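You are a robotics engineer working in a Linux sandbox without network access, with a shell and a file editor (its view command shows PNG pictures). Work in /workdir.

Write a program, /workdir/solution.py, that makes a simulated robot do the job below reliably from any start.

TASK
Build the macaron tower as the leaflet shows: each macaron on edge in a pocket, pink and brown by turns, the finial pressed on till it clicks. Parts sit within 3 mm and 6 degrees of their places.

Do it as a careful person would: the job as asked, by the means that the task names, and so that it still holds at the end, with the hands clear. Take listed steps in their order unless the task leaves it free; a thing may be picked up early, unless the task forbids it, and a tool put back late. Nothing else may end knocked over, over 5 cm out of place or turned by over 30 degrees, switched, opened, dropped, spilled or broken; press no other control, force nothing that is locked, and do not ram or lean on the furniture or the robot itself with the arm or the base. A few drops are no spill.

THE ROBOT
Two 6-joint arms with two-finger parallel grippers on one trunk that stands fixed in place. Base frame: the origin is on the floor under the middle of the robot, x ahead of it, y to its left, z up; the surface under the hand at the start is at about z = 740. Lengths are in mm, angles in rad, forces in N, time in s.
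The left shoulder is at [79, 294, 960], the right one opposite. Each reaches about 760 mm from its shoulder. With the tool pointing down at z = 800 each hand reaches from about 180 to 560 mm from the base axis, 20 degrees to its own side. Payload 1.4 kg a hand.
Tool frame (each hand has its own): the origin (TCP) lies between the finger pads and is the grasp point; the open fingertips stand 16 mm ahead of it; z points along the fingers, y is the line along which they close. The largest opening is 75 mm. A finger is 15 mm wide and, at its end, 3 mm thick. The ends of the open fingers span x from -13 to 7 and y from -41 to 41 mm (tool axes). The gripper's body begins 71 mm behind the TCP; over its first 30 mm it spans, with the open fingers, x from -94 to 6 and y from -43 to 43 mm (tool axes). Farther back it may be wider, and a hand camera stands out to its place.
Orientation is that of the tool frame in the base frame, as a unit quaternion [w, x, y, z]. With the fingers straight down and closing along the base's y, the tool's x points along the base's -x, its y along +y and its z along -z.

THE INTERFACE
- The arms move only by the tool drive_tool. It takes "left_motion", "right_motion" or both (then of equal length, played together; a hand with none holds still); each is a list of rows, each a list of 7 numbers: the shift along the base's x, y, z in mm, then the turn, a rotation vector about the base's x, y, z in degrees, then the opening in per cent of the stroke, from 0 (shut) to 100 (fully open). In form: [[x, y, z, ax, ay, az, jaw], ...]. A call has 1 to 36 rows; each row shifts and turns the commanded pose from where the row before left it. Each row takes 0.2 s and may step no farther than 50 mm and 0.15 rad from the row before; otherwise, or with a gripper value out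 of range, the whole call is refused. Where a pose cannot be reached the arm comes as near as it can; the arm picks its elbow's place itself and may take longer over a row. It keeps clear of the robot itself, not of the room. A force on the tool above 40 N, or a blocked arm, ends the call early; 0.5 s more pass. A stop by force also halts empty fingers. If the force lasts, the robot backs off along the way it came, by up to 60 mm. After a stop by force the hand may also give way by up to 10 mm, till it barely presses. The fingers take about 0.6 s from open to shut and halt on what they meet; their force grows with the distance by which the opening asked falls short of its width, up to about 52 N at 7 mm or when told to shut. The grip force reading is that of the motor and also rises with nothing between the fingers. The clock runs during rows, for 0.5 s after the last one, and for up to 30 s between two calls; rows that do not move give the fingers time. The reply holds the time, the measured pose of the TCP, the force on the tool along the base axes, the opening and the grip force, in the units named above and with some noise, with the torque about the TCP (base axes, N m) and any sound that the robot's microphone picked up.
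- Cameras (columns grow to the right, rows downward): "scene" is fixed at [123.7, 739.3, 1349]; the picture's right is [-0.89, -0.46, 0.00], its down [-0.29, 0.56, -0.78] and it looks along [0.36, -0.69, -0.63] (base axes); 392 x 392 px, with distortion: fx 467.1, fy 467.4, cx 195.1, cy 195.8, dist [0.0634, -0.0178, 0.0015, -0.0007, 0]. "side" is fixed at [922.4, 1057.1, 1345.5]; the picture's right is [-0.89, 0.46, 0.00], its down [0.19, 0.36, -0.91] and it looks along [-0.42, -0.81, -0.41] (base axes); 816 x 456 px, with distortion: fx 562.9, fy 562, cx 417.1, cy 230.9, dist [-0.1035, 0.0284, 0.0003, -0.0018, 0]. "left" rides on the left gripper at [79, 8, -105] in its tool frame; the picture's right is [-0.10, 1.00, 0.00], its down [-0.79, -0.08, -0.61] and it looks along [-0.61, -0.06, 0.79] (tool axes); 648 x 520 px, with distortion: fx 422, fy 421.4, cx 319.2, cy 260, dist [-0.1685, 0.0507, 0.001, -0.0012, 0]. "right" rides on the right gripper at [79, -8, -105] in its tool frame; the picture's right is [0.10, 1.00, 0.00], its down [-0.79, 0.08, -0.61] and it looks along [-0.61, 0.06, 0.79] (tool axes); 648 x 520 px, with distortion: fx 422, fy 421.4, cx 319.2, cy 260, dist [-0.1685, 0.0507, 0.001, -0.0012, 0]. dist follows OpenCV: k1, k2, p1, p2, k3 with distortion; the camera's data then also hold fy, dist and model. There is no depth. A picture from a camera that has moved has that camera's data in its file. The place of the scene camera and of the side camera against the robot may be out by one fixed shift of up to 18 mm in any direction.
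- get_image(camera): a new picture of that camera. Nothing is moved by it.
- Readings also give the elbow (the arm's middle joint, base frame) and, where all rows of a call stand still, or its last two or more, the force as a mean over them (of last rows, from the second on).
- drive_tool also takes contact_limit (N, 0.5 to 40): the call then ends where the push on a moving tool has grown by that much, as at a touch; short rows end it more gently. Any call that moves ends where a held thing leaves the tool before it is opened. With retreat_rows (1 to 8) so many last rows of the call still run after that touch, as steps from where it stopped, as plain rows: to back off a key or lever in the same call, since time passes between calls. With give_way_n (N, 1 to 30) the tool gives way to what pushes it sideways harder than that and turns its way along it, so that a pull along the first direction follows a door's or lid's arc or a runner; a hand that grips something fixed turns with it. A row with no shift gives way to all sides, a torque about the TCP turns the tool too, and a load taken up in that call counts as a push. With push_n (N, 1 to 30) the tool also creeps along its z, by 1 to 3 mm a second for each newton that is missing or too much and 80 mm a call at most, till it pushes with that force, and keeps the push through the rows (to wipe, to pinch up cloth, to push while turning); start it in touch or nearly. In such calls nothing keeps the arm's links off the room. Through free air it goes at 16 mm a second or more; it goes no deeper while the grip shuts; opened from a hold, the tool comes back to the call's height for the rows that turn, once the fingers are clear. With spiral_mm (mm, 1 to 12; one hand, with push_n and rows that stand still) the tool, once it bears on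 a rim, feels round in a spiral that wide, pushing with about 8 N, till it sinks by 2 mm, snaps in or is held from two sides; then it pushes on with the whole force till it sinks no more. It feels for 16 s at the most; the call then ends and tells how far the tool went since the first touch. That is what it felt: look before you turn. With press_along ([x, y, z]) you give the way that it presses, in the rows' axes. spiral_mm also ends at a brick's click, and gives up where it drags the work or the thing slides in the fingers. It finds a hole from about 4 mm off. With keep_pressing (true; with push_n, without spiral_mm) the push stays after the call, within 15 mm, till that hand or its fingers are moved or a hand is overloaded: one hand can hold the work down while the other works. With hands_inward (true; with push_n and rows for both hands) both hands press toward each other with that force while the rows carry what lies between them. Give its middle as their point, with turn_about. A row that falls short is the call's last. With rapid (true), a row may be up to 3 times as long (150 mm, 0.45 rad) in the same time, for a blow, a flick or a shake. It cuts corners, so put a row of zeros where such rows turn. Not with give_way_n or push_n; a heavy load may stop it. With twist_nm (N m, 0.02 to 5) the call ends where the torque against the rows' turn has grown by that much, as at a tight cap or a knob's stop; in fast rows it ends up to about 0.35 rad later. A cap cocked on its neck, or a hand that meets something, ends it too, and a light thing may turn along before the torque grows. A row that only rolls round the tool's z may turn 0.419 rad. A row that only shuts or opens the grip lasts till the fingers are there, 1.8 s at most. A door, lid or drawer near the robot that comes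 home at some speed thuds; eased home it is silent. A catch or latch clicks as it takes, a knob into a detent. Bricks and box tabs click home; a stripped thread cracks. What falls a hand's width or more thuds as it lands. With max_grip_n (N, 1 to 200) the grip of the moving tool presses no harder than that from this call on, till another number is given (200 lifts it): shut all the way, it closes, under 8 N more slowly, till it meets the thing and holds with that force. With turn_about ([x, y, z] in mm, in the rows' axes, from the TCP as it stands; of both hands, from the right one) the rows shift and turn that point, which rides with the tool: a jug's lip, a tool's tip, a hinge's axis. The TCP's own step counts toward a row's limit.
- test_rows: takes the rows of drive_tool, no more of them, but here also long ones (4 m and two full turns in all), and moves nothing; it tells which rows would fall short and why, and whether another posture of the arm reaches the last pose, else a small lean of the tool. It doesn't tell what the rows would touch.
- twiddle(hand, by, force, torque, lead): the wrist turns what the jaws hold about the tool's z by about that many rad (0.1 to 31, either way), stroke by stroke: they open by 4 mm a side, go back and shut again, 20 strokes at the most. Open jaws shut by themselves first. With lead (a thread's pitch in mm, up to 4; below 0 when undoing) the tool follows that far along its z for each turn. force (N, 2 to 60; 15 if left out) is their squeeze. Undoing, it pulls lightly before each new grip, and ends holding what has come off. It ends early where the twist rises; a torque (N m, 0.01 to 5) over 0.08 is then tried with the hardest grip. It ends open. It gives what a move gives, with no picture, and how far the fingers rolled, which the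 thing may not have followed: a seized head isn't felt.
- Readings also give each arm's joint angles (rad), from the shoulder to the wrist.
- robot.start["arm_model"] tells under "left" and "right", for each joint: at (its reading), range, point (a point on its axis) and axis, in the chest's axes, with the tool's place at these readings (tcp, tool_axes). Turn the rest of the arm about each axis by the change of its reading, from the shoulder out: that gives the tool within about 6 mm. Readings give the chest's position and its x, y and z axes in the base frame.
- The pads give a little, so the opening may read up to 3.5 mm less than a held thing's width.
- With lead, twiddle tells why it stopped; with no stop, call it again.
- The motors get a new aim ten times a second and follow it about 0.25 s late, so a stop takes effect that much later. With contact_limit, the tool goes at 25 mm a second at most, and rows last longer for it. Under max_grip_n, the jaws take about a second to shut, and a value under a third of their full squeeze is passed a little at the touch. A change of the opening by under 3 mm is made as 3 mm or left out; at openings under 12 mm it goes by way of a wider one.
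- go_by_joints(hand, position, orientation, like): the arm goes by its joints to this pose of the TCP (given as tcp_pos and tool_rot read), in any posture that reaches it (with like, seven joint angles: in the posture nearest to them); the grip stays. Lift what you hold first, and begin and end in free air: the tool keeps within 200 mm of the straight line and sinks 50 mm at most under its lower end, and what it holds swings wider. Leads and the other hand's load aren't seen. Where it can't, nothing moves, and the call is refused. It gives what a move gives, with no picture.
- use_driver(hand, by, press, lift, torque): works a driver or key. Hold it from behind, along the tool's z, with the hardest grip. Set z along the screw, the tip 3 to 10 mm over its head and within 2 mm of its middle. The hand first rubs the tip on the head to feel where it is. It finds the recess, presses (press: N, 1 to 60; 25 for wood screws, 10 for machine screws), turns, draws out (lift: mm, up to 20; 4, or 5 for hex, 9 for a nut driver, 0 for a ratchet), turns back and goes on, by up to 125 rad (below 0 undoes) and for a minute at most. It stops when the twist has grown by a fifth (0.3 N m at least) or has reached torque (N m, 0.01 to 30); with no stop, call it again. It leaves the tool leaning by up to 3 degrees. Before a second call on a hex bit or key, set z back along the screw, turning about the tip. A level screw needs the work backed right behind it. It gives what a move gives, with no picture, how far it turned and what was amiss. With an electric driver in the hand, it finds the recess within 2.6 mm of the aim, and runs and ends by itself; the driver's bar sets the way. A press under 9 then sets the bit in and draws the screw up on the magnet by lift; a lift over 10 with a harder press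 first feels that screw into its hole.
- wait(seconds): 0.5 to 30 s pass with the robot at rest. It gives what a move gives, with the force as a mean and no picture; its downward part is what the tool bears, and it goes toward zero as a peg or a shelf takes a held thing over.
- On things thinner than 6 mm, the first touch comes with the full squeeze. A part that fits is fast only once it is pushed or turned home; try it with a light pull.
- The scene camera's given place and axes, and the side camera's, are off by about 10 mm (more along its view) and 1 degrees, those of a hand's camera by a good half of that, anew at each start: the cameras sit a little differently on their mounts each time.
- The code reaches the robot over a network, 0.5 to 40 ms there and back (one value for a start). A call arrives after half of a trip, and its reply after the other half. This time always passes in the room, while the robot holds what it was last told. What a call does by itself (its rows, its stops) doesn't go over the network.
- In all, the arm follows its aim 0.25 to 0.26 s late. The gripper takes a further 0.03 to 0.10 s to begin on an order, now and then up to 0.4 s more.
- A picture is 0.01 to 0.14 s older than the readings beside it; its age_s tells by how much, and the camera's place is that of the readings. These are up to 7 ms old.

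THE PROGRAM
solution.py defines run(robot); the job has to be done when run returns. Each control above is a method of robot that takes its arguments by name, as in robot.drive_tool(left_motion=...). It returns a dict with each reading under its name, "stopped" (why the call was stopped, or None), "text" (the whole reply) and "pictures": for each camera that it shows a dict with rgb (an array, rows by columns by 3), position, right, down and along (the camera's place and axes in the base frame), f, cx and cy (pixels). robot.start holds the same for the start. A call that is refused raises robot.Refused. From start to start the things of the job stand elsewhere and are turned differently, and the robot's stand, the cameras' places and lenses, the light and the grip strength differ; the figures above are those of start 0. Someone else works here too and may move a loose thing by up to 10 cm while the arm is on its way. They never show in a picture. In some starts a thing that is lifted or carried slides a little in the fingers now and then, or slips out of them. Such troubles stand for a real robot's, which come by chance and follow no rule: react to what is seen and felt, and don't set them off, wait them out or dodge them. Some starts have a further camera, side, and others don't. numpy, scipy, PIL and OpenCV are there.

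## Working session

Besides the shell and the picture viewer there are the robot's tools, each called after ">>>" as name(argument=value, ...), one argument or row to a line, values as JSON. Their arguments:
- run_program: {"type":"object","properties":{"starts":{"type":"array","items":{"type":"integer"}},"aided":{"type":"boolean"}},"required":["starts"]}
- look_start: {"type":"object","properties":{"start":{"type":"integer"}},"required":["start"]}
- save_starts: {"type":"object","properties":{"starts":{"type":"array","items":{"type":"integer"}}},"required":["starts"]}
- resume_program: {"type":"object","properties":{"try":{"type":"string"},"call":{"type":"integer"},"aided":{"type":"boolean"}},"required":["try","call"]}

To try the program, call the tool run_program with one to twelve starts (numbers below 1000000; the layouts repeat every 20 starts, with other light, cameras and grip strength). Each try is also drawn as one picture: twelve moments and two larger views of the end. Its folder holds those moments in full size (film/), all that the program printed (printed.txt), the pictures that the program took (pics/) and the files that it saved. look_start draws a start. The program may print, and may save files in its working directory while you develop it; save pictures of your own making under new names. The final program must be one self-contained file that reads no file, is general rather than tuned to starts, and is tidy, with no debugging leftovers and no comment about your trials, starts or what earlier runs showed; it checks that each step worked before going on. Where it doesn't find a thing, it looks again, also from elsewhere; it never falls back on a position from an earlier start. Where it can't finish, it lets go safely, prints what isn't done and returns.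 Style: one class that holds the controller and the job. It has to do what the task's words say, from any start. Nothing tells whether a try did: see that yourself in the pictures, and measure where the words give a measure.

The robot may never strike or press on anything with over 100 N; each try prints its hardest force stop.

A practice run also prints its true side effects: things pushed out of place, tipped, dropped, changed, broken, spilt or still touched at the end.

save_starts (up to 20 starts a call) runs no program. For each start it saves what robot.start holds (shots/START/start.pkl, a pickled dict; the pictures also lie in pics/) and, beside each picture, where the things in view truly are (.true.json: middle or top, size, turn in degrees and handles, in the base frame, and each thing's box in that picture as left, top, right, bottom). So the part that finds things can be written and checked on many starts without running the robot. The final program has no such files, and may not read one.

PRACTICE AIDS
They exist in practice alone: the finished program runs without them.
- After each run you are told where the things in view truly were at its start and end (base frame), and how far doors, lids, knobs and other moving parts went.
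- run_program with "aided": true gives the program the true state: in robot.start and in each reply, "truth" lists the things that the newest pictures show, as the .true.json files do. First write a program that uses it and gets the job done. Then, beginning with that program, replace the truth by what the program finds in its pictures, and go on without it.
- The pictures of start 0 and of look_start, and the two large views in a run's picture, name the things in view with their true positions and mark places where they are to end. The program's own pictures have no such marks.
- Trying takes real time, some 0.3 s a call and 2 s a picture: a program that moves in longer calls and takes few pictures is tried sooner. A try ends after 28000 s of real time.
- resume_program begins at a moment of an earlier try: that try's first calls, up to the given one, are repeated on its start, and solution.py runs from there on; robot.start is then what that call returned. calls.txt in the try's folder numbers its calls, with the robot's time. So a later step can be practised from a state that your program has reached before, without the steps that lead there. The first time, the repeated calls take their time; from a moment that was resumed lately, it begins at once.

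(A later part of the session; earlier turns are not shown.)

```bash
cd /workdir && cat src/40_see.py src/45_outline.py
```

```text
    # ---------------------------------------------------------------- pictures

    def look(self, arm):
        """A new picture from the hand's camera; its pose also gives the most exact joint angles."""
        picture = self.robot.get_image(camera=arm.name)["pictures"][arm.name]
        arm.q = self.solve(arm, self.camera_pose(picture) @ inv(arm.mount))
        return self.make_view(arm, picture)

    @staticmethod
    def optics(picture):
        return dict(focal=np.array([picture["f"], picture.get("fy", picture["f"])]),
                    centre=np.array([picture["cx"], picture["cy"]]),
                    lens=np.array(picture.get("dist", np.zeros(5)), float), shape=picture["rgb"].shape[:2])

    def make_view(self, arm, picture):
        """The picture without its colour cast, split into brightness and tint, with the camera's true pose."""
        rgb = blur(picture["rgb"].astype(np.float32), 0.7)
        coarse = np.log(rgb[::4, ::4].reshape(-1, 3) + 4)
        level = coarse.mean(1)
        cast = coarse - level[:, None]
        plain = (np.abs(cast).max(1) < 0.16) & (level > np.percentile(level, 40)) & (coarse.max(1) < 5.5)
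        red, green, blue = np.moveaxis(rgb * np.exp(-np.median(cast[plain], axis=0)).astype(np.float32), 2, 0)
        grey = (red + green + blue) / 3
        return SimpleNamespace(**vars(self.foresee(arm, self.hand_at(arm), arm.width)), q=arm.q.copy(),
                               masks={}, shades={}, grey=grey, light=np.log(grey + 8),
                               tint=np.dstack([(red - green) * 0.7071, (red + green - 2 * blue) * 0.4082]))

    def foresee(self, arm, hand, width):
        """Where the camera is at this pose of the hand, and which of its pixels the gripper leaves free."""
        view = record(arm=arm, width=width, pose=arm.eye, **arm.optics)
        hidden = np.zeros(view.shape, np.uint8)
        hidden[int(0.8 * len(hidden)):] = 1
        for finger in np.split(self.project(view, self.finger_points(width, np.linspace(16, -46, 14))), 2):
            pixels = finger.reshape(14, -1, 2).round().astype(np.int32)
            for slab in zip(pixels, pixels[1:]):
                cv2.fillConvexPoly(hidden, cv2.convexHull(np.vstack(slab)), 1)
        view.free = (1 - cv2.dilate(hidden, np.ones((9, 9), np.uint8))).astype(np.float32)
        view.free[:4] = view.free[:, :4] = view.free[:, -4:] = 0
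        view.pose = hand @ arm.eye
        return view

    def renew(self, view):
        """The same picture, placed by the latest calibration."""
        vars(view).update(vars(self.foresee(view.arm, self.hand_at(view.arm, view.q), view.width)), masks={})
        return view

    @staticmethod
    def from_hand(view):
        """The same picture, with the hand's frame in place of the room's."""
        return SimpleNamespace(**{**vars(view), "pose": view.arm.eye})

    @staticmethod
    def project(view, points):
        """The pixels at which these points are seen."""
        seen = (points - view.pose[:3, 3]) @ view.pose[:3, :3]
        flat = np.clip(seen[..., :2] / np.maximum(seen[..., 2:], 1), -3, 3)
        k1, k2, p1, p2, k3 = view.lens
        x, y, r = flat[..., 0], flat[..., 1], (flat ** 2).sum(-1)
        radial = 1 + r * (k1 + r * (k2 + r * k3))
        bent = [x * radial + 2 * p1 * x * y + p2 * (r + 2 * x * x), y * radial + p1 * (r + 2 * y * y) + 2 * p2 * x * y]
        return np.stack(bent, -1) * view.focal + view.centre

    @staticmethod
    def point_at(view, pixel, height):
        """Where the ray through a pixel is at this height."""
        matrix = np.c_[np.diag(view.focal), view.centre].tolist() + [[0, 0, 1]]
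        flat = cv2.undistortPoints(np.array([[pixel]], float), np.array(matrix), view.lens).ravel()
        ray = view.pose[:3, :3] @ np.r_[flat, 1]
        return view.pose[:3, 3] + ray * (height - view.pose[2, 3]) / min(ray[2], -0.05)

    def shade(self, view, colour):
        """How much of this colour each pixel has, from 0 for greys and other hues to about 1."""
        if colour not in view.shades:
            hue = self.HUES[colour]
            along, across = (view.tint @ np.float32([np.cos(a), np.sin(a)]) for a in (hue, hue + np.pi / 2))
            strength = np.maximum(along - 1.5 * np.maximum(np.abs(blur(across, 1)) - 0.15 * along, 0), 0)
            fullest = np.maximum(cv2.dilate(strength, np.ones((7, 7))), 0.25 * blur(view.grey, 3))
            view.shades[colour] = strength / (fullest + 1)
        return view.shades[colour]

    def mask(self, view, colour):
        """The pixels of this colour."""
        if colour not in view.masks:
            a, b = np.moveaxis(blur(view.tint, 0.8), 2, 0)
            strong = np.hypot(a, b) > 0.17 * (view.grey + 8) + 1.5
            alike = np.abs(wrap(np.arctan2(b, a) - self.HUES[colour])) < 14 * DEG
            view.masks[colour] = strong & alike & (view.free > 0)
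        return view.masks[colour]

    def blobs(self, view, colour, height, known=(), piece=1e9):
        """Pixel, place at this height and seen area in square mm of each patch of this colour beside the known things.

        A patch that is larger than piece is cut into several.
        """
        scale = view.focal[0] / max(view.pose[2, 3] - height, 100)
        brush = cv2.getStructuringElement(cv2.MORPH_ELLIPSE, (2 * int(2.5 * scale) + 1,) * 2)
        whole = cv2.morphologyEx(self.mask(view, colour).astype(np.uint8), cv2.MORPH_CLOSE, brush)
        for thing in known:
            hull = cv2.convexHull(self.project(view, apply(thing.pose, self.skin(thing) * 1.12)).astype(np.int32))
            cv2.fillConvexPoly(whole, hull, 0)
        _, labels, stats, pixels = cv2.connectedComponentsWithStats(whole)
        for label, (count, pixel) in enumerate(zip(stats[:, cv2.CC_STAT_AREA], pixels)):
            far = norm(self.point_at(view, pixel, height) - view.pose[:3, 3]) if label and count >= 20 else self.SIGHT
            area, middles = count * (far / view.focal[0]) ** 2, [pixel] * int(far < self.SIGHT)
            if middles and piece < area < 5 * piece:
                points, rounds = np.float32(np.argwhere(labels == label)[:, ::-1]), (cv2.TERM_CRITERIA_MAX_ITER, 20, 0)
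                middles = cv2.kmeans(points, int(area / piece) + 1, None, rounds, 3, cv2.KMEANS_PP_CENTERS)[2]
            yield from ((middle, self.point_at(view, middle, height), area / len(middles)) for middle in middles)

    # ---------------------------------------------------------------- fitting shapes to pictures

    def snap(self, view, image, edges, reach, strong, ridge=0.0):
        """Finds each edge in the image within reach pixels: a rise toward its bright side, or a bright ridge."""
        points, along, bright = edges
        pixels = self.project(view, points)
        normals = unit(self.project(view, points + 0.2 * along) - pixels) @ [[0, 1], [-1, 0]]
        spread = ((self.project(view, points + 0.2 * bright) - pixels) * normals).sum(1) / 0.2
        normals *= np.sign(spread)[:, None]
        half = np.maximum(np.abs(spread) * ridge, 2)[:, None] if ridge else 0.9
        steps = np.arange(-np.ceil(2 * reach) - 1, np.ceil(2 * reach) + 2) / 2
        sideways = normals @ [[0, 1.5], [-1.5, 0]]
        low, middle, high = (sum(sample(image, (pixels + side * sideways)[:, None] + (steps + out * half)[..., None]
                                        * normals[:, None]) for side in (-1, 0, 1)) / 3 for out in (-1, 0, 1))
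        if image.ndim == 3:
            contrast = unit(high[:, -3:].sum(1) - low[:, :3].sum(1))[:, None]
            low, high = (low * contrast).sum(2), (high * contrast).sum(2)
        rise = middle - np.maximum(low, high) + (2 * middle - low - high) / 4 if ridge else high - low
        before, here, after = rise[:, :-2], rise[:, 1:-1], rise[:, 2:]
        merit = np.where((here > before) & (here >= after), np.minimum(here, 3 * strong), 0)
        merit *= 1 - 0.6 * (steps[1:-1] / steps[-1]) ** 2
        best = np.arange(len(points)), merit.argmax(1)
        bend = np.minimum(before[best] - 2 * here[best] + after[best], -1e-9)
        offsets = steps[1:-1][best[1]] + np.clip((before[best] - after[best]) / bend / 4, -0.5, 0.5)
        weights = np.where(merit[best] > strong / 5, np.minimum(here[best] / strong, 1), 0)
        pixels = pixels + offsets[:, None] * normals
        return record(view=view, points=points, pixels=pixels, normals=normals, weights=weights)

    def adjust(self, pose, matches, expected, doubt, tolerance):
        """Moves the pose so that its edges meet the matches; gives it with its support and its information."""
        own = [apply(inv(pose), match.points) for match in matches]
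        weights = np.concatenate([match.weights for match in matches])

        def misses(at):
            return np.concatenate([((self.project(match.view, apply(at, points)) - match.pixels) * match.normals).sum(1)
                                   for match, points in zip(matches, own)])

        miss = misses(pose)
        slopes = np.stack([(misses(moved(pose, step)) - miss) * 1e4 for step in np.eye(6) * 1e-4], 1)
        for _ in range(3):
            trust = weights / (tolerance * (1 + (miss / tolerance) ** 2)) ** 2
            information = slopes.T @ (slopes * trust[:, None])
            pull = gap(pose, expected) / doubt ** 2 - slopes.T @ (trust * miss)
            pose = moved(pose, np.linalg.solve(information + np.diag(doubt ** -2.0), pull))
            miss = misses(pose)
        return pose, (weights * (np.abs(miss) < max(tolerance, 1.2))).sum(), information

    def pocket_edges(self, tier, lines):
        """Points, directions and bright sides of lines on top of the pockets' walls: (inset, side) each."""
        half = np.array(self.POCKET)
        edges = []
        for (inset, side), sign, (across, along, count) in itertools.product(lines, (-1, 1), ((X, Y, 7), (Y, X, 4))):
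            for at in np.linspace(-1, 1, count) * (half @ along[:2] - 3.5):
                place = tier.ring * X + self.WALL_TOP * Z + sign * (half @ across[:2] + inset) * across + at * along
                edges.append((place, along, sign * side * across))
        return np.concatenate([apply(turn, edges) for turn in spins(tier.pitch)]).transpose(1, 0, 2)

    def make_part(self, colour, pose=None):
        """A macaron of this colour or, if it is gold, the finial with its ball at the upper end."""
        if colour == "gold":
            end = self.FINIAL / 2
            return record(name="finial", colour=colour, pose=pose, grip=15, twins=spins(2 * self.NOTCH),
                          solids=[post(self.KNOB, -end, end)],
                          parts=[post(self.KNOB, -end, self.KNOB - end), ball(self.KNOB, end - self.KNOB)])
        shell = [(19.3, 2.0), (20.3, 2.7), (20.6, 3.6)]
        shell += [(20.6 * np.cos(a) ** 0.75, 5.2 + 6.1 * np.sin(a) ** 0.75) for a in np.linspace(0, 1.45, 8)]
        return record(name=colour + " macaron", colour=colour, pose=pose, grip=3,
                      twins=np.vstack([spins(self.NOTCH), frame(np.pi * X) @ spins(self.NOTCH)]),
                      solids=[post(self.RADIUS, -self.THICK / 2, self.THICK / 2)],
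                      parts=[solid(*shell), solid(*[(r, -z) for r, z in reversed(shell)]), post(19.2, -2, 2)])

    def make_tier(self, name):
        """A tier with its plate, column and peg, and the lines by which it is known in a picture."""
        tier = record(name=name, pose=None, colour=None, grip=60, **self.TIERS[name])
        tier.parts = [post(tier.rim, -tier.base, 0), post(self.COLUMN, 0, self.COLUMN_TOP), post(6, 0, self.PEG_TOP)]
        tier.solids = tier.parts + [post(tier.rim, 0, self.WALL_TOP)]
        tier.twins, tier.pitch = spins(tier.notch), 2 * np.pi / tier.pockets
        tier.ridges = self.pocket_edges(tier, [(self.WALL / 2, 1)])
        out = np.array([(np.cos(a), np.sin(a), 0) for a in np.arange(0, 2 * np.pi, 7 / tier.rim)])
        rim = [out * tier.rim, np.cross(Z, out), -out]
        tier.edges = np.hstack([self.pocket_edges(tier, [(0, 1), (self.WALL, -1)]), rim])
        return tier

    def make_tray(self, macaron):
        """The piece of a tray around the slot in which this macaron stands."""
        tray = fixture("tray", np.r_[macaron.pose[:2, 3], self.table], post(26, 0, 13), post(48, 0, 4))
        tray.slot = tray.pose @ lying((self.TRAY_FLOOR + self.RADIUS) * Z, heading(macaron.pose[:, 2]))
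        tray.parts = ()
        return tray

    @staticmethod
    def distance(points, things, bodies="solids"):
        """How far each point is, at the least, from these things; below zero inside them."""
        nearest = np.full(points.shape[:-1], 999.0)
        for thing in things:
            own = apply(inv(thing.pose), points)
            flat = np.stack([np.hypot(own[..., 0], own[..., 1]), own[..., 2]], -1)
            for body in getattr(thing, bodies):
                nearest = np.minimum(nearest, (flat @ body.normals.T - body.offsets).max(-1))
        return nearest

    def in_sight(self, view, points, others, margin=1.5):
        """Which of the points neither the gripper nor one of these things hides."""
        rays = points[:, None] + unit(view.pose[:3, 3] - points)[:, None] * np.arange(4, 124, 3.5)[:, None]
        free = sample(view.free, self.project(view, points)) > 0.99
        near = [thing for thing in others if self.distance(points[::4], [thing], "parts").min() < 120]
        free[free] = self.distance(rays[free], near, "parts").min(1) > margin
        return free

    def fit_tier(self, tier, view, start, doubt, reach, others=(), riders=()):
        """The tier's pose near start: by its empty pockets' walls and the macarons on it, then by its sharp edges."""
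        pose, doubt = start, np.array(doubt, float)
        others = [*others, record(pose=start, parts=tier.parts[1:])]
        scale = view.focal[0] / norm(start[:3, 3] - view.pose[:3, 3])
        empty = self.distance(apply(tier.pose if riders else start, tier.ridges[0]), riders) > 4

        def visible(edges, hiders):
            return edges[:, self.in_sight(view, apply(pose, edges[0]), hiders)] if edges.size else edges

        walls = [(view.light, visible(tier.ridges[:, empty], others), 0.08, 0.9 * self.WALL)]
        for rider in riders:
            edges = self.carried(inv(start), self.outline(view, rider, start @ inv(tier.pose) @ rider.pose))
            hiders = [other for other in others if other is not rider]
            walls.append((self.shade(view, rider.colour), visible(edges[:, ::3], hiders), 0.1, 0))
        edges = self.carried(inv(start), self.outline(view, self.PEG, start))
        peg = (self.shade(view, "gold"), visible(edges, others[:-1]), 0.1, 0)
        share, support, information = 0.0, 0.0, np.zeros((6, 6))
        for far in [far for far in (9, 6, 4, 2.5) if far <= reach] + [1.1, 0.9]:
            others[-1].pose = pose
            groups = walls if far > 2 else [(view.light, visible(tier.edges, others), 0.05, 0)]
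            matches = [self.snap(view, image, self.carried(pose, edges), far * scale, strong, ridge)
                       for image, edges, strong, ridge in groups + [peg] if edges.shape[1] > 3]
            if not matches:
                break
            pose, agreeing, information = self.adjust(pose, matches, start, doubt, max(0.3 * far * scale, 0.7))
            if far > (5 if riders else 2):
                support, share = agreeing, agreeing / sum(len(match.points) for match in matches)
        return record(pose=pose, support=support, share=share, view=view, information=information,
                      good=share > (0.52 if riders else 0.62) and support > 22)

    @staticmethod
    def carried(pose, edges):
        """Edges, given in a body's frame, when the body is at this pose."""
        return np.array([apply(pose, edges[0]), edges[1] @ pose[:3, :3].T, edges[2] @ pose[:3, :3].T])

    def finger_points(self, width, levels):
        """Points on both fingers' cross sections at these levels along the tool."""
        far, thick = (np.interp(-levels, -self.FINGER[:, 0], column) for column in self.FINGER.T[1:])
        return np.array([(x, side * (width / 2 + y), z) for side in (-1, 1) for z, back, deep in zip(levels, far, thick)
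                         for x in np.linspace(back, self.FINGER_SIDE, 5) for y in (0, deep)])

    def finger_edges(self, width):
        """The open fingers' outlines as the hand's camera sees them."""
        (tip, far, thin), (knee, back, thick), (root, _, thickest), _ = self.FINGER
        edges = []
        for side in (-1, 1):
            near, inner = self.FINGER_SIDE, side * width / 2
            corners = np.array([(near, inner + side * thickest, root), (near, inner + side * thick, knee),
                                (near, inner + side * thin, tip), (near, inner, tip), (far, inner, tip),
                                (back, inner, knee)])
            for a, b, count, bright in zip(corners, corners[1:], (8, 10, 2, 4, 10), (side * Y, side * Y, Z, Z, -X)):
                edges += [(a + (b - a) * at, unit(b - a), bright) for at in np.linspace(0, 1, count + 2)[1:-1]]
        return np.array(edges).transpose(1, 0, 2)

    def find_fingers(self, arm, views):
        """Finds where the camera sits against the fingers, from pictures of the open hand."""
        view = self.from_hand(views[0])
        light = np.mean([view.light for view in views], axis=0)
        points, along, bright = edges = self.finger_edges(arm.width)
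        normals, soft = self.snap(view, light, edges, 1, 0.1).normals, blur(light, 2)
        shifts = np.mgrid[-18:19:1.5, -18:19:1.5, -24:25:2].reshape(3, -1).T @ arm.eye[:3, :3].T
        pixels = self.project(view, points + shifts[:, None])
        rise = sample(soft, pixels + 2.5 * normals) - sample(soft, pixels - 2.5 * normals)
        pose = shift(shifts[np.clip(rise, -0.3, 0.3).sum(1).argmax()])
        grey = np.mean([view.grey / view.grey.mean() for view in views], axis=0)
        for reach in (6, 4, 3, 2):
            match = self.snap(view, grey, (apply(pose, points), along, bright), reach, 0.08)
            pose, support, _ = self.adjust(pose, [match], np.eye(4), np.repeat([8, 0.01], 3), reach / 3)
        if support < len(points) / 3:
            raise RuntimeError(f"the {arm.name} camera doesn't show its fingers")
        arm.eye = inv(pose) @ arm.eye

    def outline(self, view, thing, pose):
        """Points, directions and inner sides along the thing's outline, as it would be seen at this pose."""
        hulls, edges = [], []
        spacing = self.SPACING * view.focal[0] / norm(pose[:3, 3] - view.pose[:3, 3])
        for body in thing.parts:
            skin = apply(pose, body.skin)
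            pixels = self.project(view, skin).astype(np.float32)
            order = cv2.convexHull(pixels, returnPoints=False).ravel()
            ring = np.r_[order, order[0]]
            lengths = np.r_[0, np.cumsum(norm(np.diff(pixels[ring], axis=0), axis=1))] + 1e-6 * np.arange(len(ring))
            marks = np.linspace(0, lengths[-1], int(min(lengths[-1] / spacing, 150)) + 3, endpoint=False)
            before, points, after = (np.array([np.interp((marks + step) % lengths[-1], lengths, axis)
                                               for axis in skin[ring].T]).T for step in (-1, 0, 1))
            hulls.append(pixels[order])
            edges.append(np.array([points, unit(after - before), unit(points.mean(0) - points)]))
        for k, edge in enumerate(edges):
            pixels, others = self.project(view, edge[0]).tolist(), hulls[:k] + hulls[k + 1:]
            edges[k] = edge[:, [all(cv2.pointPolygonTest(hull, at, True) < -1.5 for hull in others) for at in pixels]]
        return np.hstack(edges)

    def fit_outline(self, thing, view, start, doubt, reach, others=(), by_colour=True):
        """The pose near start at which the thing's outline meets the edge of its colour, then the sharp edge there."""
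        pose, doubt, shade = start, np.array(doubt, float), self.shade(view, thing.colour)
        scale = view.focal[0] / norm(start[:3, 3] - view.pose[:3, 3])
        sharp = np.dstack([view.tint, 0.6 * view.grey]) / 35
        support = share = inside = count = 0.0
        for far in [far for far in (9, 6, 4, 2.5) if far <= reach] + [1.2, 0.8]:
            edges = self.outline(view, thing, pose)
            edges = edges[:, self.in_sight(view, edges[0], others)] if edges.size else edges
            if edges.shape[1] < 6:
                break
            match = self.snap(view, shade if far > 2 and by_colour else sharp, edges, far * scale, 0.1)
            inside = (sample(shade, self.project(view, edges[0] + 5 * edges[2])) > 0.3).mean()
            pose, support, _ = self.adjust(pose, [match], start, doubt, max(0.3 * far * scale, 0.7))
            count, share = len(match.points), support / len(match.points)
        return record(pose=pose, support=support, count=count, share=share, inside=inside,
                      good=share > 0.65 and support > 22 and inside > 0.5)
```

```bash
cd /workdir && cat src/50_find.py
```

```text
    # ---------------------------------------------------------------- finding things

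    def watch(self, arm, thing, far=230.0, roll=0.0, lean=-0.1, height=60.0):
        """Takes a picture from about that far off the thing, near this roll and lean; None where the arm can't."""
        self.park(self.other(arm))
        point, others = thing.pose[:3, 3], [other for other in self.things if other is not thing]
        sight, points = arm.eye[:3, :3] @ unit(np.array([0, -0.2, 1])), self.hand_points(arm, arm.width)
        options = itertools.product(np.arange(-0.6, 0.9, 0.1), np.arange(0, 200, 35), np.arange(-1.8, 1.9, 0.3))
        options = sorted(options, key=lambda o: (o[0] / 0.2) ** 2 + (o[1] / 70) ** 2 + 4 * abs(o[2] - roll))
        for tip, more, turn in options:
            hand = pointing(point, self.azimuth(arm, point) + turn, lean + tip)
            hand = hand @ shift(-arm.eye[:3, 3] - (far + more) * sight)
            q = self.readings_for(arm, hand)
            ray = point + unit(apply(hand, arm.eye[:3, 3]) - point) * np.arange(40, far, 8)[:, None]
            if (self.slack(arm, q) > 0.08 and hand[2, 3] > self.table + height
                    and self.clearance(arm, [q], points)[0] > 25 and self.distance(ray, others, "parts").min() > 8):
                path = self.find_path(arm, arm.q, q)
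                if path is not None:
                    self.follow(arm, path[1:])
                    return self.look(arm)
        return None

    def hiders(self, thing, view):
        """All else that may hide a thing in this picture."""
        held = view.arm.held and record(pose=view.pose @ inv(view.arm.eye) @ view.arm.grasp, parts=view.arm.held.parts)
        return [other for other in self.things + [held] if other and other is not thing and other not in self.room]

    def riders(self, tier):
        """The macarons that stand on a tier."""
        return [part for part in self.tower if part.colour in tier.colours]

    def guesses(self, thing):
        """Poses around a thing's last one: a light tier may have rocked, and the arms don't quite agree on places."""
        for aside in (0 * X, X, -X, Y, -Y):
            yield thing.pose @ frame(self.ROCK * aside) if thing in self.tiers[1:] else shift(8 * aside) @ thing.pose
        yield from around(thing.pose) if thing.colour else ()

    def refit(self, thing, view, doubt=DOUBT):
        """Mends a thing's pose by a picture, if it is about where it was; tells how well it fits, or 0."""
        others, fits = self.hiders(thing, view), []
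        if view.arm.held in self.tiers:  # too little is seen past its plate to tell a height anew
            doubt = (*doubt[:2], 1, *doubt[3:])
        for start in self.guesses(thing):
            fits.append(self.fit_outline(thing, view, start, doubt, 9, others) if thing.colour
                        else self.fit_tier(thing, view, start, doubt, 9, others, self.riders(thing)))
            if fits[-1].good and (fits[-1].share > 0.9 or not thing.colour and thing not in self.tower[1:]):
                break
        fit = max(fits, key=lambda fit: (fit.good, fit.support * fit.share))
        self.log("refit", thing.name, int(fit.support), fit.share, gap(thing.pose, fit.pose) * np.repeat([1, 1 / DEG], 3))
        if fit.good:
            self.set_pose(thing, fit.pose)
        return fit.good * fit.share

    def set_pose(self, thing, pose):
        """Notes a thing's new pose; the tower moves as one."""
        change = pose @ inv(thing.pose)
        for member in self.tower if thing in self.tower else [thing]:
            member.pose = change @ member.pose

    def track(self, tier, view):
        """Follows a tier in a picture, though it may have been pushed; false if the picture doesn't tell."""
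        return self.refit(tier, view) or self.respot(tier, view)

    def confirm(self, thing, view):
        """Brings a thing's pose up to date from a picture; that it has left its place is an error."""
        if view and self.refit(thing, view) > (0.78 if thing.colour else 0):
            return
        before = thing.pose
        if not view or thing.colour or not self.respot(thing, view):
            self.lose(thing)
        if thing in self.missing or norm(gap(before, thing.pose) * np.repeat([1, 80], 3)) > 23:
            raise RuntimeError(f"the {thing.name} isn't where it was")

    def lose(self, thing):
        """Notes that a thing has to be looked for."""
        self.missing.append(thing)
        if thing.colour:
            self.parts = [part for part in self.parts if part is not thing]
            self.tower = [member for member in self.tower if member is not thing]

    def miss(self, colour):
        """Notes that a part of this colour has to be looked for, first beside its like."""
        self.lose(self.make_part(colour, (self.of_colour(colour) or self.tiers)[-1].pose))

    def refit_held(self, arm, view):
        """Finds how the thing sits in the hand, where it may have slid; false if the picture doesn't tell."""
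        held, view, doubt = arm.held, self.from_hand(view), (6, 0.7, 6, 0.03, 0.1, 0.06)
        for slid in (0 * Z, None, 10 * Z, 10 * X, -10 * X):
            if not held.colour:
                fit = self.fit_tier(held, view, shift(5 * Z if slid is None else slid) @ arm.grasp, doubt, 9)
            elif slid is None:
                fit = self.fit_outline(held, view, arm.grasp, doubt, 4, by_colour=False)
            else:
                fit = self.fit_outline(held, view, shift(slid) @ arm.grasp, doubt, 9)
            self.log("held", arm.held.name, int(fit.support), fit.share, gap(arm.grasp, fit.pose) * np.repeat([1, 1 / DEG], 3), arm.width)
            if fit.good:
                arm.grasp = fit.pose
                return True
        return False

    def spot_tiers(self, view, tiers, rough=False):
        """Fits these tiers around the gold pegs in a picture; rough allows for an arm that isn't calibrated."""
        ridges = blur(np.clip(view.light - blur(view.light, 4), -0.1, 0.1), 1.2) * view.free
        doubt = (25, 25, 25, 0.08, 0.08, 0.2) if rough else (8, 8, 5, 0.02, 0.02, 0.2)
        spread, middle = [0.4 * doubt[2], 0.6 * doubt[3], 0.6 * doubt[4], 9], (self.COLUMN_TOP + self.PEG_TOP) / 2
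        heights = [(tier.pose[2, 3] if tier in self.tower else self.table + tier.base) + middle for tier in tiers]
        for pixel, _, area in self.blobs(view, "gold", np.mean(heights)):
            if not 50 < area < 400:
                continue
            fits = []
            for tier, height in zip(tiers, heights):
                tries = self.random.normal(size=(1500 if rough else 500, 4)) * spread
                peg = self.point_at(view, pixel, height)
                ray = unit(peg - view.pose[:3, 3])
                poses = np.array([frame((a, b, 0), peg + ray * far) @ frame(yaw * Z, -middle * Z)
                                  for far, a, b, yaw in tries])
                walls = tier.ridges[0, ::2] @ poses[:, :3, :3].transpose(0, 2, 1) + poses[:, None, :3, 3]
                scores = sample(ridges, self.project(view, walls)).sum(1)
                fits += [(tier, self.fit_tier(tier, view, poses[best], doubt, 6)) for best in np.argsort(-scores)[:3]]
            tier, best = max(fits, key=lambda pair: pair[1].support * pair[1].share ** 2)
            self.log("spot", tier.name, int(best.support), best.share, best.pose[:3, 3]) if not rough else 0
            if best.share > (0.4 if tier in self.tower and not rough else 0.75) and best.support > 30:
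                yield tier, best

    def respot(self, tier, view):
        """Looks for a tier around its last place and by its peg; its macarons tell which of its pockets is which."""
        def likeness(pose):
            self.set_pose(tier, pose)
            shares = [self.filled(part, view) for part in self.tower if part.colour and tier in self.tower]
            return sum(share - 0.5 for share in shares if share is not None) - norm(gap(before, pose)[3:])

        before, others, riders = tier.pose, self.hiders(tier, view), self.riders(tier)
        nudged = [self.fit_tier(tier, view, start, self.DOUBT, 9, others, riders) for start in around(before)]
        nudged = sorted((fit for fit in nudged if fit.share > 0.65 and fit.support > 45), key=lambda fit: -fit.support)
        for fit in nudged[:1] + [fit for _, fit in self.spot_tiers(view, [tier])]:
            self.set_pose(tier, max(fit.pose @ spins(tier.pitch), key=likeness))
            if self.refit(tier, view) > 0.65:
                return True
            self.set_pose(tier, before)
        return False

    def fit_patch(self, colour, view, pixel, tilts):
        """Fits of a part to a patch of its colour, from these tilts, on the table or on a tier; the best first."""
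        part, fits = self.make_part(colour), []
        under = [tier for tier in self.tiers
                 if norm((self.point_at(view, pixel, tier.pose[2, 3] + 20) - tier.pose[:3, 3])[:2]) < tier.rim]
        levels = [self.table + 1] + [tier.pose[2, 3] + 4 for tier in under]
        hiders = self.hiders(None, view) if self.tower else ()
        for level, tilt in itertools.product(levels, tilts):
            around = 180 if tilt == 90 and colour != "gold" else 360
            for yaw in np.arange(0, around, 30 / np.sin(tilt * DEG)) if tilt else [0]:
                turn = frame(yaw * DEG * Z) @ frame(tilt * DEG * Y)
                height = level + 4 * (0 < tilt < 90) - self.heights(part, turn).min()
                start = shift(self.point_at(view, pixel, height)) @ turn
                fits.append(self.fit_outline(part, view, start, (8, 8, 3, 0.1, 0.1, 0.3), 6, hiders))
        return sorted(fits, key=lambda fit: -fit.support * fit.share)

    @staticmethod
    def skin(thing):
        """Points on a thing's surface, in its own frame."""
        return np.vstack([body.skin for body in thing.parts])

    def heights(self, thing, pose):
        return apply(pose, self.skin(thing))[:, 2]

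    def filled(self, part, view):
        """How much of the part has its colour in a picture; None if the picture doesn't show its place."""
        points = apply(part.pose, np.mgrid[-7:8:7, -7:8:7, -9:10:6].reshape(3, -1).T)
        hiders = [other for other in self.hiders(part, view) if other not in self.parts or other in self.tower]
        seen = self.in_sight(view, points, hiders, 3)
        if seen.mean() < 0.5 or norm(points[0] - view.pose[:3, 3]) > self.SIGHT:
            return None
        return sample(self.mask(view, part.colour) * np.float32(1), self.project(view, points[seen])).mean()

    def spot_parts(self, views):
        """The macarons and the finial, upright or on their sides, that these pictures agree on; the surest first."""
        patches = [(norm(place - view.pose[:3, 3]), view, pixel, place, colour)
                   for view, colour in itertools.product(views, self.COUNTS)
                   for pixel, place, area in self.blobs(view, colour, self.table + 18) if 400 < area < 2100]
        tried, found = [], []
        for _, view, pixel, place, colour in sorted(patches, key=lambda patch: patch[0]):
            merits = [part.merit for part in tried if part.colour == colour and norm(part.pose[:2, 3] - place[:2]) < 25]
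            if len(merits) < 4 and max(merits, default=0) < 80:
                fit = self.fit_patch(colour, view, pixel, (0, 90))[0]
                part = self.make_part(colour, fit.pose)
                real = fit.good and not self.printed(fit.pose[:3, 3], view) and (self.filled(part, view) or 0) > 0.45
                part.merit = real * fit.support * fit.share ** 2
                tried.append(part)
        for part in sorted(tried, key=lambda part: -part.merit):
            shares = [share for share in (self.filled(part, view) for view in views) if share is not None]
            apart = all(norm(gap(other.pose, part.pose)[:3]) > 28 for other in found)
            if part.merit > 50 and apart and np.median(shares) > 0.35:
                found.append(part)
        return found

    def printed(self, place, view):
        """Whether what is seen toward this place is only a picture on the leaflet."""
        return self.distance(np.linspace(place, view.pose[:3, 3], 60)[2:], [self.leaflet]).min() < -3

    def weigh(self, colour, pose, views, tilt_doubts):
        """A part, fitted round and round to each of the pictures, with how well they agree on it."""
        part = self.make_part(colour, pose)
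        for tilt_doubt in tilt_doubts:
            fits, doubt = [], np.repeat([3, tilt_doubt], 3)
            for view in views:
                fits.append(self.fit_outline(part, view, part.pose, doubt, 6, self.hiders(part, view)))
                part.pose = fits[-1].pose if fits[-1].share > 0.45 else part.pose
        supports, counts = np.array([(fit.support * (fit.inside > 0.5), fit.count) for fit in fits]).T
        part.merit = supports.sum() / (counts.sum() + 25) * (np.sort(supports)[-2:].min() > 20)
        return part

    def restock(self, views):
        """Replaces what is known of the loose parts by what these pictures of one place agree on, the surest first."""
        def apart(part):
            return all(norm(gap(other.pose, part.pose)[:3]) > 20 for other in self.parts)

        shown = [part for part in self.parts if part not in self.tower
                 and sum(self.filled(part, view) is not None for view in views) > 1]
        self.parts = [part for part in self.parts if part not in shown]
        rivals = [self.weigh(part.colour, part.pose, views, (0.02,)) for part in shown]
        for least in (0.75, 0.7, 0.5):
            for part in sorted(rivals, key=lambda part: -part.merit):
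                self.log("rival", least, part.colour, part.pose[:3, 3], np.arccos(abs(part.pose[2, 2])) / DEG, part.merit) if apart(part) and least < 0.75 and part.merit > 0.45 else 0
                if part.merit > (least if part.colour in self.wanted() else 0.75) and apart(part):
                    self.parts.append(part)
            if least > 0.5:
                rivals = [self.weigh(part.colour, part.pose, views, (0.05, 0.02))
                          for part in rivals if apart(part) and part.merit > 0.3]
                for colour, view, pixel, place in self.strays(views):
                    if not any(part.merit > 0.7 and norm(part.pose[:2, 3] - place[:2]) < 15 for part in rivals):
                        fits = self.fit_patch(colour, view, pixel, (0, 35, 62, 90))[:4]
                        rivals += [self.weigh(colour, fit.pose, views, (0.2, 0.1, 0.01))
                                   for fit in fits if fit.share > 0.4]

    def strays(self, views):
        """Colour, picture, pixel and place of each patch that may be a part which isn't known."""
        for view, colour in itertools.product(views, self.COUNTS):
            for pixel, place, area in self.blobs(view, colour, self.table + 18, self.parts, piece=1500):
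                near = cv2.pointPolygonTest(self.area, place[:2], True) > -150
                if 300 < area < 2500 and near and not self.printed(place, view):
                    yield colour, view, pixel, place

    def study(self, place):
        """Takes stock of the parts around a place, from slanting pictures of three sides; gives the pictures."""
        spot, near, views = fixture("spot", place), self.nearest_arm(place), []
        for arm, roll in itertools.product((near, self.other(near)), (1.4, 0, -1.4)):
            views += filter(None, [len(views) < 3 and self.watch(arm, spot, 240, roll, 0.25, height=90)])
        if len(views) > 1:
            for view in views if self.tower and self.distance(place, self.tower) < 80 else ():
                self.track(self.top, view)
            self.restock(views)
        self.log("STUDIED", place, [(p.colour[0], p.pose[:3, 3].round().tolist(), int(np.arccos(abs(p.pose[2, 2])) / DEG)) for p in self.parts if p not in self.tower and abs(p.pose[2, 2]) > 0.1], self.wanted())
        return views

    def lookouts(self, thing):
        """Pictures of the place where a thing was, from several sides, and then of the whole table."""
        near = self.nearest_arm(thing.pose[:3, 3])
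        for arm, roll in ((near, 0), (near, 1.3), (self.other(near), 0), (near, -1.3)):
            yield from filter(None, [self.watch(arm, thing, 290, roll, height=100)])
        yield from itertools.chain(self.sweep(near), self.sweep(self.other(near)), self.comb())

    def search(self, thing):
        """Looks for a tier, or for all the parts that the job needs; tells whether it found them."""
        if not thing.colour:
            return any(self.respot(thing, view) for view in self.lookouts(thing))
        lookouts, clues, studied = self.lookouts(thing), [thing.pose[:3, 3]], []
        while clues or self.wanted():
            views = self.study(clues[0]) if clues else list(itertools.islice(lookouts, 1))
            studied += clues[:1]
            if not clues and not views or len(studied) > 8:
                break
            clues = [part.pose[:3, 3] for part in self.parts if part.colour != "gold" and abs(part.pose[2, 2]) > 0.2]
            clues += [place for colour, _, _, place in self.strays(views) if colour in self.wanted()]
            clues = [place for place in clues if all(norm((place - other)[:2]) > 55 for other in studied)]
        return not self.wanted()

    def wanted(self):
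        """The colours of which too few parts are known."""
        return [colour for colour, count in self.COUNTS.items() if len(self.of_colour(colour)) < count]

    def of_colour(self, colour):
        return [part for part in self.parts if part.colour == colour]
```

```bash
cd /workdir && cat src/60_calib.py src/70_plan.py
```

```text
    # ---------------------------------------------------------------- calibration

    def note_sighting(self, tier, fit):
        """Keeps a tier's pose as the camera saw it, to calibrate the arm by."""
        spread = inv(fit.information + np.eye(6) * 1e-3) + np.diag(np.repeat([1.0, 0.005], 3) ** 2)
        self.sightings.append(record(tier=tier, arm=fit.view.arm, q=fit.view.q, pose=inv(fit.view.pose) @ fit.pose,
                                     weights=np.linalg.cholesky(inv(spread)).T))

    def calibrate(self):
        """Finds the arms' errors and the tiers' places that explain all sightings of the tiers on the table."""
        tiers = list({id(sighting.tier): sighting.tier for sighting in self.sightings}.values())
        usual = np.r_[np.zeros(6), 0.002, 0.002, 0.01, 0.01, np.zeros(6)]
        doubt = np.r_[0.025, 0.04, 0.05, 0.07, 0.04, 0.05, 0.003, 0.003, 0.012, 0.015, [2] * 3, [0.008] * 3]

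        def unpack(values):
            table, places = 740 + values[32], values[33:].reshape(-1, 3)
            poses = {id(tier): frame(yaw * Z, (x, y, table + tier.base)) for tier, (x, y, yaw) in zip(tiers, places)}
            return dict(left=values[:16], right=values[16:32]), table, poses

        def misses(values, softness):
            errors, _, poses = unpack(values)
            rows = [(values[:32] - np.tile(usual, 2)) / np.tile(doubt, 2), values[32:33] / 1.5]
            for arm in self.arms:
                for hand in (self.above(arm, -0.3, 230, 230), self.above(arm, -0.3, 400, 30)):
                    rows.append(gap(hand, self.hand_at(arm, self.solve(arm, hand), errors[arm.name]))[:3] / 4)
            for seen in self.sightings:
                pose = self.hand_at(seen.arm, seen.q, errors[seen.arm.name]) @ seen.arm.eye @ seen.pose
                miss = seen.weights @ gap(spun_like(pose, poses[id(seen.tier)], seen.tier.pitch), poses[id(seen.tier)])
                rows.append(miss / (1 + miss @ miss / 60) ** softness)
            return np.concatenate(rows)

        values = np.r_[self.left.errors, self.right.errors, self.table - 740,
                       np.ravel([(*tier.pose[:2, 3], heading(tier.pose[:, 0])) for tier in tiers])]
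        for softness in (0.25, 0.5):
            values = least_squares(misses, values, x_scale="jac", max_nfev=15, ftol=1e-3, args=(softness,)).x
        errors, self.table, poses = unpack(values)
        for arm in self.arms:
            arm.errors = errors[arm.name]
        for tier in tiers:
            tier.pose = poses[id(tier)]

    def sweep(self, arm):
        """Pictures from above that cover the table on this arm's side; the hand keeps within the robot's width."""
        self.park(self.other(arm))
        points = self.hand_points(arm, arm.width)
        for yaw, reach, lean, roll in ((-0.1, 175, -0.05, 0), (-0.15, 270, 0, 1.3), (-0.1, 380, 0.1, 0.55),
                                       (-0.6, 370, 0.15, 0), (-0.75, 220, -0.12, 0), (-0.2, 230, 0, -1.7)):
            hand = self.above(arm, yaw, reach, 240, lean, roll)
            if self.clearance(arm, [self.readings_for(arm, hand)], points)[0] > 25:
                self.travel(arm, hand, jaw=0)
                yield self.look(arm)

    def comb(self):
        """Closer pictures of the table around the large tier."""
        for aside, ahead in itertools.product((-330, -110, 110, 330), (190, -30)):
            spot = np.r_[self.tiers[0].pose[:2, 3] + (ahead, aside), self.table]
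            yield from filter(None, [self.watch(self.nearest_arm(spot), fixture("spot", spot), 300, height=110)])

    def find_tiers(self):
        """Finds the tiers and the room's bounds, and roughly calibrates the arms; gives the pictures it took."""
        views, self.sightings = [], []
        for pictures in (itertools.chain(self.sweep(self.left), self.sweep(self.right)), self.comb()):
            for view in pictures:
                views.append(view)
                for tier, fit in self.spot_tiers(view, self.tiers, rough=True):
                    tier.pose = fit.pose
                    self.note_sighting(tier, fit)
            if self.tiers[0].pose is None:
                break
            self.calibrate()
            self.fence(views)
            if all(tier.pose is not None for tier in self.tiers):
                return views
        raise RuntimeError("not all tiers were found")

    def look_closely(self, arm):
        """Sights two tiers from several sides, though one may have moved, and finds the fingers; gives the pictures."""
        self.park(self.other(arm))
        self.drive(arm, [np.zeros(6)], jaw=self.STROKE)
        large, own = self.tiers[0], min(self.tiers[1:], key=lambda tier: norm(tier.pose[:3, 3] - arm.base))
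        sides, views = ((own, 0, -0.3), (own, 1.2, 0.2), (large, 1.2, 0), (large, -1.2, 0.2), (own, -1.2, 0)), []
        for tier, roll, lean in sides:
            view = self.watch(arm, tier, 220, roll, lean, height=90)
            if not view:
                continue
            views.append(view)
            if len(views) == 1:
                self.find_fingers(arm, [view, self.make_view(arm, self.robot.start["pictures"][arm.name])])
            for _, fit in self.spot_tiers(self.renew(view), [tier], rough=True):
                self.log(arm.name, tier.name, int(fit.support), fit.share, gap(tier.pose, fit.pose))
                far = norm(gap(tier.pose, fit.pose)[:2])
                if 38 < far <= 130:
                    former, tier.pose = copy(tier), fit.pose
                    for seen in self.sightings:
                        seen.tier = former if seen.tier is tier else seen.tier
                if far <= 130:
                    self.note_sighting(tier, fit)
        if not views:
            raise RuntimeError(f"the {arm.name} camera can't be brought near the tiers")
        self.find_fingers(arm, views)
        return views

    def survey(self):
        """Finds all things, and calibrates both arms on the tiers."""
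        self.parts, self.trays = [], []
        views = self.find_tiers()
        closer = self.look_closely(self.right) + self.look_closely(self.left)
        self.calibrate()
        foot, wall = self.fence(views)
        found = self.spot_parts(views + [self.renew(view) for view in closer])
        for colour, count in self.COUNTS.items():
            self.parts += [part for part in found if part.colour == colour][:count]
        self.trays = [self.make_tray(part) for part in self.parts if part.colour != "gold"]
        self.area = self.work_area(foot, wall)
        self.log("FOUND", len(self.parts), [t.pose[:3, 3] for t in self.tiers + self.of_colour("gold")], self.table)
        self.tower = self.tiers[:1]
        for colour in self.wanted():
            self.miss(colour)
        return True

    def work_area(self, foot, wall):
        """The outline of the part of the table that is surely there: among the things, the leaflet and the wall."""
        covered = [apply(tier.pose @ turn, (tier.rim - 25) * X)[:2] for tier in self.tiers[1:] for turn in spins(0.5)]
        covered += [apply(foot, end * self.LEAFLET / 2 * Y)[:2] for end in (-1, 1)]
        covered += [(thing.pose[0, 3], wall[1, 3] + 110) for thing in self.trays + self.tiers]
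        covered += [(min(x for x, _ in covered), thing.pose[1, 3]) for thing in self.trays]
        return cv2.convexHull(np.float32(covered + [thing.pose[:2, 3] for thing in self.tiers + self.parts]))

    def find_foot(self, views, origin, depth):
        """The middle of the nearest edge on the table, as long as the leaflet's, that is brighter on its far side.

        It is looked for up to this depth along the origin's x axis; the pose found has its x axis across the edge.
        """
        grid = apply(origin, np.mgrid[:depth:2, -450:451:6, :1][..., 0].transpose(1, 2, 0))
        rises, counts, lines = 0, 0.3, []
        for view in views:
            light, free = (sample(image, self.project(view, grid)) for image in (view.light, view.free))
            seen = free[5:] * free[:-5]
            rises, counts = rises + seen * np.clip(light[5:] - light[:-5] - 0.04, -0.1, 0.1), counts + seen
        rows, columns = np.indices(rises.shape)
        for slope in np.arange(-0.24, 0.25, 0.015):
            along = sample(rises / counts, np.dstack([columns, rows + 3 * slope * (columns - 75)]))
            scores = cv2.blur(along, (self.LEAFLET // 6, 1), borderType=cv2.BORDER_CONSTANT)
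            lines += [(scores[row, column], 2 * row + 5 + slope * (6 * column - 450), 6 * column - 450, slope)
                      for row, column in enumerate(scores.argmax(1))]
        best = max(lines)[0]
        nearest = min(far for score, far, _, _ in lines if score >= min(best, 0.6 * best))
        score, far, aside, slope = max(line for line in lines if line[1] < nearest + 30)
        self.log("FOOT", apply(origin, (far, aside, 0)), slope, score, best)
        return origin @ frame(-np.arctan(slope) * Z, (far, aside, 0))

    def fence(self, views):
        """Finds the leaflet behind the large tier and the wall on the right, which may have a sill; gives the feet."""
        views, middle = [self.renew(view) for view in views], shift(*self.tiers[0].pose[:2, 3], self.table)
        foot = self.find_foot(views, middle @ shift(90 * X), 340)
        side = self.find_foot(views, middle @ frame(-np.pi / 2 * Z, -430 * Y), 350)
        self.leaflet = fixture("leaflet", 0, post(310, -self.LEAFLET / 2 - 12, self.LEAFLET / 2 + 12))
        self.leaflet.pose = foot @ lying(305 * X, np.pi / 2)
        self.room = [self.leaflet, barrier("wall", side[:3, 3] + 25 * Y, Y, [(0, 0), (0, 900)], [(60, 290), (60, 380)]),
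                     barrier("back", foot[:3, 3] + 110 * X, -X, [(0, 0), (-220, 400)])]
        return foot, side

    # ---------------------------------------------------------------- planning grasps

    def grasps(self, thing, firm):
        """The ways to hold a thing: how much each is disliked, its pose in the hand, its width and the play."""
        leans = np.arange(-24, 24) * self.NOTCH
        if thing in self.tiers:
            poses = [frame(a * Y, (-3, 0, 2)) @ frame(spin * Z, -38 * Z)
                     for a in leans[np.cos(leans) < -0.6] for spin in np.arange(0, thing.notch - 0.01, self.NOTCH)]
            return [record(dislike=0, pose=pose, width=2 * self.COLUMN, play=9) for pose in poses]
        if thing.colour == "gold":
            return self.finial_grasps(leans, firm)
        faces = record(dislike=0, pose=frame(np.pi / 2 * X, (-1, 0, 10)), width=self.THICK, play=5)
        return [faces] + [record(dislike=dislike, pose=frame(a * Y, (-1, 0, depth)), width=2 * self.RADIUS, play=4)
                          for a in leans[:24] - 3 * DEG for dislike, depth in ((2, 7), (3, 10), (5, 13))]

    def finial_grasps(self, leans, firm):
        """Firm grasps are on the sleeve. Others pinch the ball, or span from it to the sleeve's lower rim."""
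        stem, across = self.FINIAL - self.KNOB, 2 * self.KNOB
        skew, span = np.arctan2(stem, self.KNOB), np.hypot(stem, self.KNOB) + self.KNOB
        ball_at = shift(0, 0, self.FINIAL / 2 - stem)
        kinds = [(0, shift(0, 0, 8), across), (0.8, shift(0, 0, 11), across)]
        if not firm:
            kinds += [(0.5, ball_at, across)] + [(2, frame(0.35 * side * X) @ ball_at, across) for side in (-1, 1)]
            kinds += [(3, frame(-side * skew * X, side * (span - across) / 2 * Y) @ ball_at, span) for side in (-1, 1)]
        depths = (0, (-2, 0, 7)), (0.7, (0.5, 0, 9))
        return [record(dislike=dislike + shallow, pose=frame(a * Y, place) @ pose, width=width, play=7)
                for a, (shallow, place), (dislike, pose, width) in itertools.product(leans, depths, kinds)]

    def site(self, thing, pose, push=0):
        """A pose at which a thing is taken or put; it keeps what has been worked out about holding the thing there."""
        return record(thing=thing, pose=pose, push=push, grasps=self.grasps(thing, push > 0), known={}, onward=np.inf)

    @staticmethod
    def recall(method, site, arm, grasp, *more):
        """What the method gives for this grasp at this site, worked out only once."""
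        key = (arm.name, grasp.pose.tobytes(), *more)
        if key not in site.known:
            site.known[key] = method(site, arm, grasp, *more)
        return site.known[key]

    def holds(self, site, arm, grasp):
        """Cost, readings and pose of the hand for each way to have this grasp at the site, best first.

        Under a push of so many N a leaning wrist gives way, most of all sideways.
        """
        steep = np.interp(site.push, (0, self.FEEL, self.PRESS), (1.15, 0.65, 0.45))
        hands = (site.pose if site.thing in self.tiers else levelled(site.pose)) @ site.thing.twins @ inv(grasp.pose)
        options = []
        for hand in hands[(np.abs(hands[:, 2, 1]) < 0.1) & (hands[:, 2, 2] < -np.cos(steep))]:
            lean, glance = np.arccos(-hand[2, 2] - 1e-9), np.arccos(-hand[2, :3] @ arm.eye[:3, 2])
            cost = (2.5 * lean / steep) ** 2 + max(glance / 0.35 - 2, 0) ** 2
            if cost > self.HOPELESS or norm(apply(hand, -230 * Z) - arm.base) > 620:
                continue
            q = self.readings_for(arm, hand)
            high = self.readings_for(arm, self.raised(hand, self.HOVER)) if self.slack(arm, q) > 0.05 else q
            if self.slack(arm, high) > 0.05:
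                strain = [(1.3 - q[2]) / 0.35, abs(q[5]) / 5, (abs(q[5]) - 1.7) / 0.3, (abs(high[3]) - 1.3) / 0.2,
                          (-arm.side * q[0] - 0.8) / 0.3, site.push * abs(q[4] - np.pi / 2) / 1.6]
                troubles = sum(used is arm and norm(q - bad) < 0.25 for used, bad in self.shunned)
                cost += (np.maximum(strain, 0) ** 2).sum() + troubles
                options.append(record(cost=cost, postures=(q, high), hand=hand))
        return sorted(options, key=lambda option: option.cost)

    def free_hold(self, site, arm, grasp, play):
        """The best hold at which the hand, opened by this play, touches nothing; one that sees the thing is better.

        The hand keeps its heel off the tower; beside it, where it isn't steered by it, all of it keeps well away.
        """
        points, best = self.hand_points(arm, grasp.width + 2 * play), None
        others = [other for other in self.things if other is not site.thing]
        sunk = self.table - self.heights(site.thing, site.pose).min()
        sunk *= sunk > -8
        beside = norm((site.pose - self.tiers[0].pose)[:2, 3]) > self.tiers[0].rim and site.thing not in self.tower
        wary, margin = (points, 25) if beside else (points[norm(points[:, ::2], axis=1) > 70], 11)
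        for option in map(copy, self.recall(self.holds, site, arm, grasp)):
            if best and best.cost < option.cost:
                break
            room = self.clearance(arm, option.postures, points, [site.thing], sunk)
            if room[0] > 1.5 and room[1] > 6:
                hover = self.raised(option.hand, self.HOVER)
                sight = np.linspace(site.pose[:3, 3], apply(hover, arm.eye[:3, 3]), 30)[4:]
                option.blind = self.distance(sight, others, "parts").min() < 3
                away = self.distance(np.vstack([apply(option.hand, wary), apply(hover, wary)]), self.tower).min()
                option.cost += 4 * option.blind + max(0, 1 - room[0] / 4) + 17 * max(0, 1 - away / margin) ** 2
                best = option if not best or option.cost < best.cost else best
        return best

    def plan(self, starts, goal, limit=HOPELESS):
        """The best way to take a thing from one of these sites to the goal in one grasp, if one is under the limit."""
        ways, best = [], None
        for arm, grasp, start in itertools.product(self.arms, goal.grasps, starts):
            least = grasp.dislike
            for site in (goal, start):
                holds = least < limit and self.recall(self.holds, site, arm, grasp)
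                least += holds[0].cost if holds else limit
            ways.append((least, arm, grasp, start))
        for least, arm, grasp, start in sorted(ways, key=lambda way: way[0]):
            if least >= limit:
                break
            put = self.recall(self.free_hold, goal, arm, grasp, self.EASE)
            take = put and self.recall(self.free_hold, start, arm, grasp, grasp.play)
            if take and grasp.dislike + take.cost + put.cost < limit:
                limit = grasp.dislike + take.cost + put.cost
                best = record(cost=limit, arm=arm, thing=start.thing, grasp=grasp, take=take, put=put, goal=goal.pose)
        return best

    def ends(self, things, goal, push=0):
        """The sites of these things, which are all alike, and the site at the goal for any one of them."""
        thing = things[0] if len(things) == 1 else self.make_part(things[0].colour)
        return [self.site(thing, thing.pose) for thing in things], self.site(thing, goal, push)

    def detour(self, starts, goal, limit):
        """The first way of the chain, by one rest or more, that costs least to the goal, if one is under the limit."""
        rests, best = [self.site(goal.thing, pose) for pose in self.rests(goal.thing)], None
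        site, goal.onward = goal, 0
        while rests:
            for rest in rests:
                way = self.plan([rest], site, min(rest.onward, limit) - site.onward - self.REGRASP)
                rest.onward = site.onward + self.REGRASP + way.cost if way else rest.onward
            site = min(rests, key=lambda rest: rest.onward)
            if site.onward >= limit:
                break
            rests = [rest for rest in rests if rest is not site]
            way = self.plan(starts, site, limit - site.onward)
            if way:
                best, limit = way, site.onward + way.cost
        return best

    def free_spots(self, thing, room):
        """Places on the table, among the things that were found on it, that have this much room around them."""
        grid = np.mgrid[200:700:10, -500:500:10].reshape(2, -1).T.astype(float)
        spots = np.array([(*spot, self.table + 2) for spot in grid if cv2.pointPolygonTest(self.area, spot, False) > 0])
        others = [other for other in self.things if other not in (self.tower if thing in self.tower else [thing])]
        return spots[np.minimum(self.distance(spots, others), self.distance(spots + 20 * Z, others)) > room] - 2 * Z

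    def rests(self, thing):
        """Poses in which the thing can be put down: in the trays' empty slots, and on the table near an arm or both."""
        others = [other for other in self.things if other is not thing]
        slots = [tray.slot for tray in self.trays if "macaron" in thing.name
                 and self.distance(tray.slot[:3, 3], [other for other in others if other.colour]) > 26]
        for arm in self.arms:
            yield from sorted(slots, key=lambda slot: abs(norm((slot[:3, 3] - arm.base)[:2]) - 370))[:3]
        spots, chosen = self.free_spots(thing, thing.solids[0].size + (25 if thing in self.tiers else 10)), []
        reach = np.array([norm(spots[:, :2] - arm.base[:2], axis=1) for arm in self.arms])
        room = np.minimum([cv2.pointPolygonTest(self.area, spot[:2], True) for spot in spots], 70)
        room += 1.5 * np.minimum(self.distance(spots + 20 * Z, others), 90)
        for awkward in (*np.abs(reach - 400), reach.max(0), 3 * reach.max(0)) * 2 if len(spots) else ():
            taken = np.array([norm(spots - spot, axis=1) < 70 for spot in chosen]).any(0)
            chosen.append(spots[(awkward - room + 1e4 * taken).argmin()])
        for spot in chosen:
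            yaws = self.azimuth(self.nearest_arm(spot), spot) + np.arange(6) * np.pi / 3
            if thing in self.tiers:
                yield shift(spot + thing.base * Z)
            elif thing.colour == "gold":
                yield shift(spot + self.FINIAL / 2 * Z)
                yield from (lying(spot + self.KNOB * Z, yaw) for yaw in yaws)
            else:
                yield shift(spot + self.THICK / 2 * Z)
                yield from (lying(spot + self.RADIUS * Z, yaws[0] + a) for a in (0, np.pi / 2))

    def nearest_arm(self, point):
        return self.left if point[1] > 0 else self.right
```

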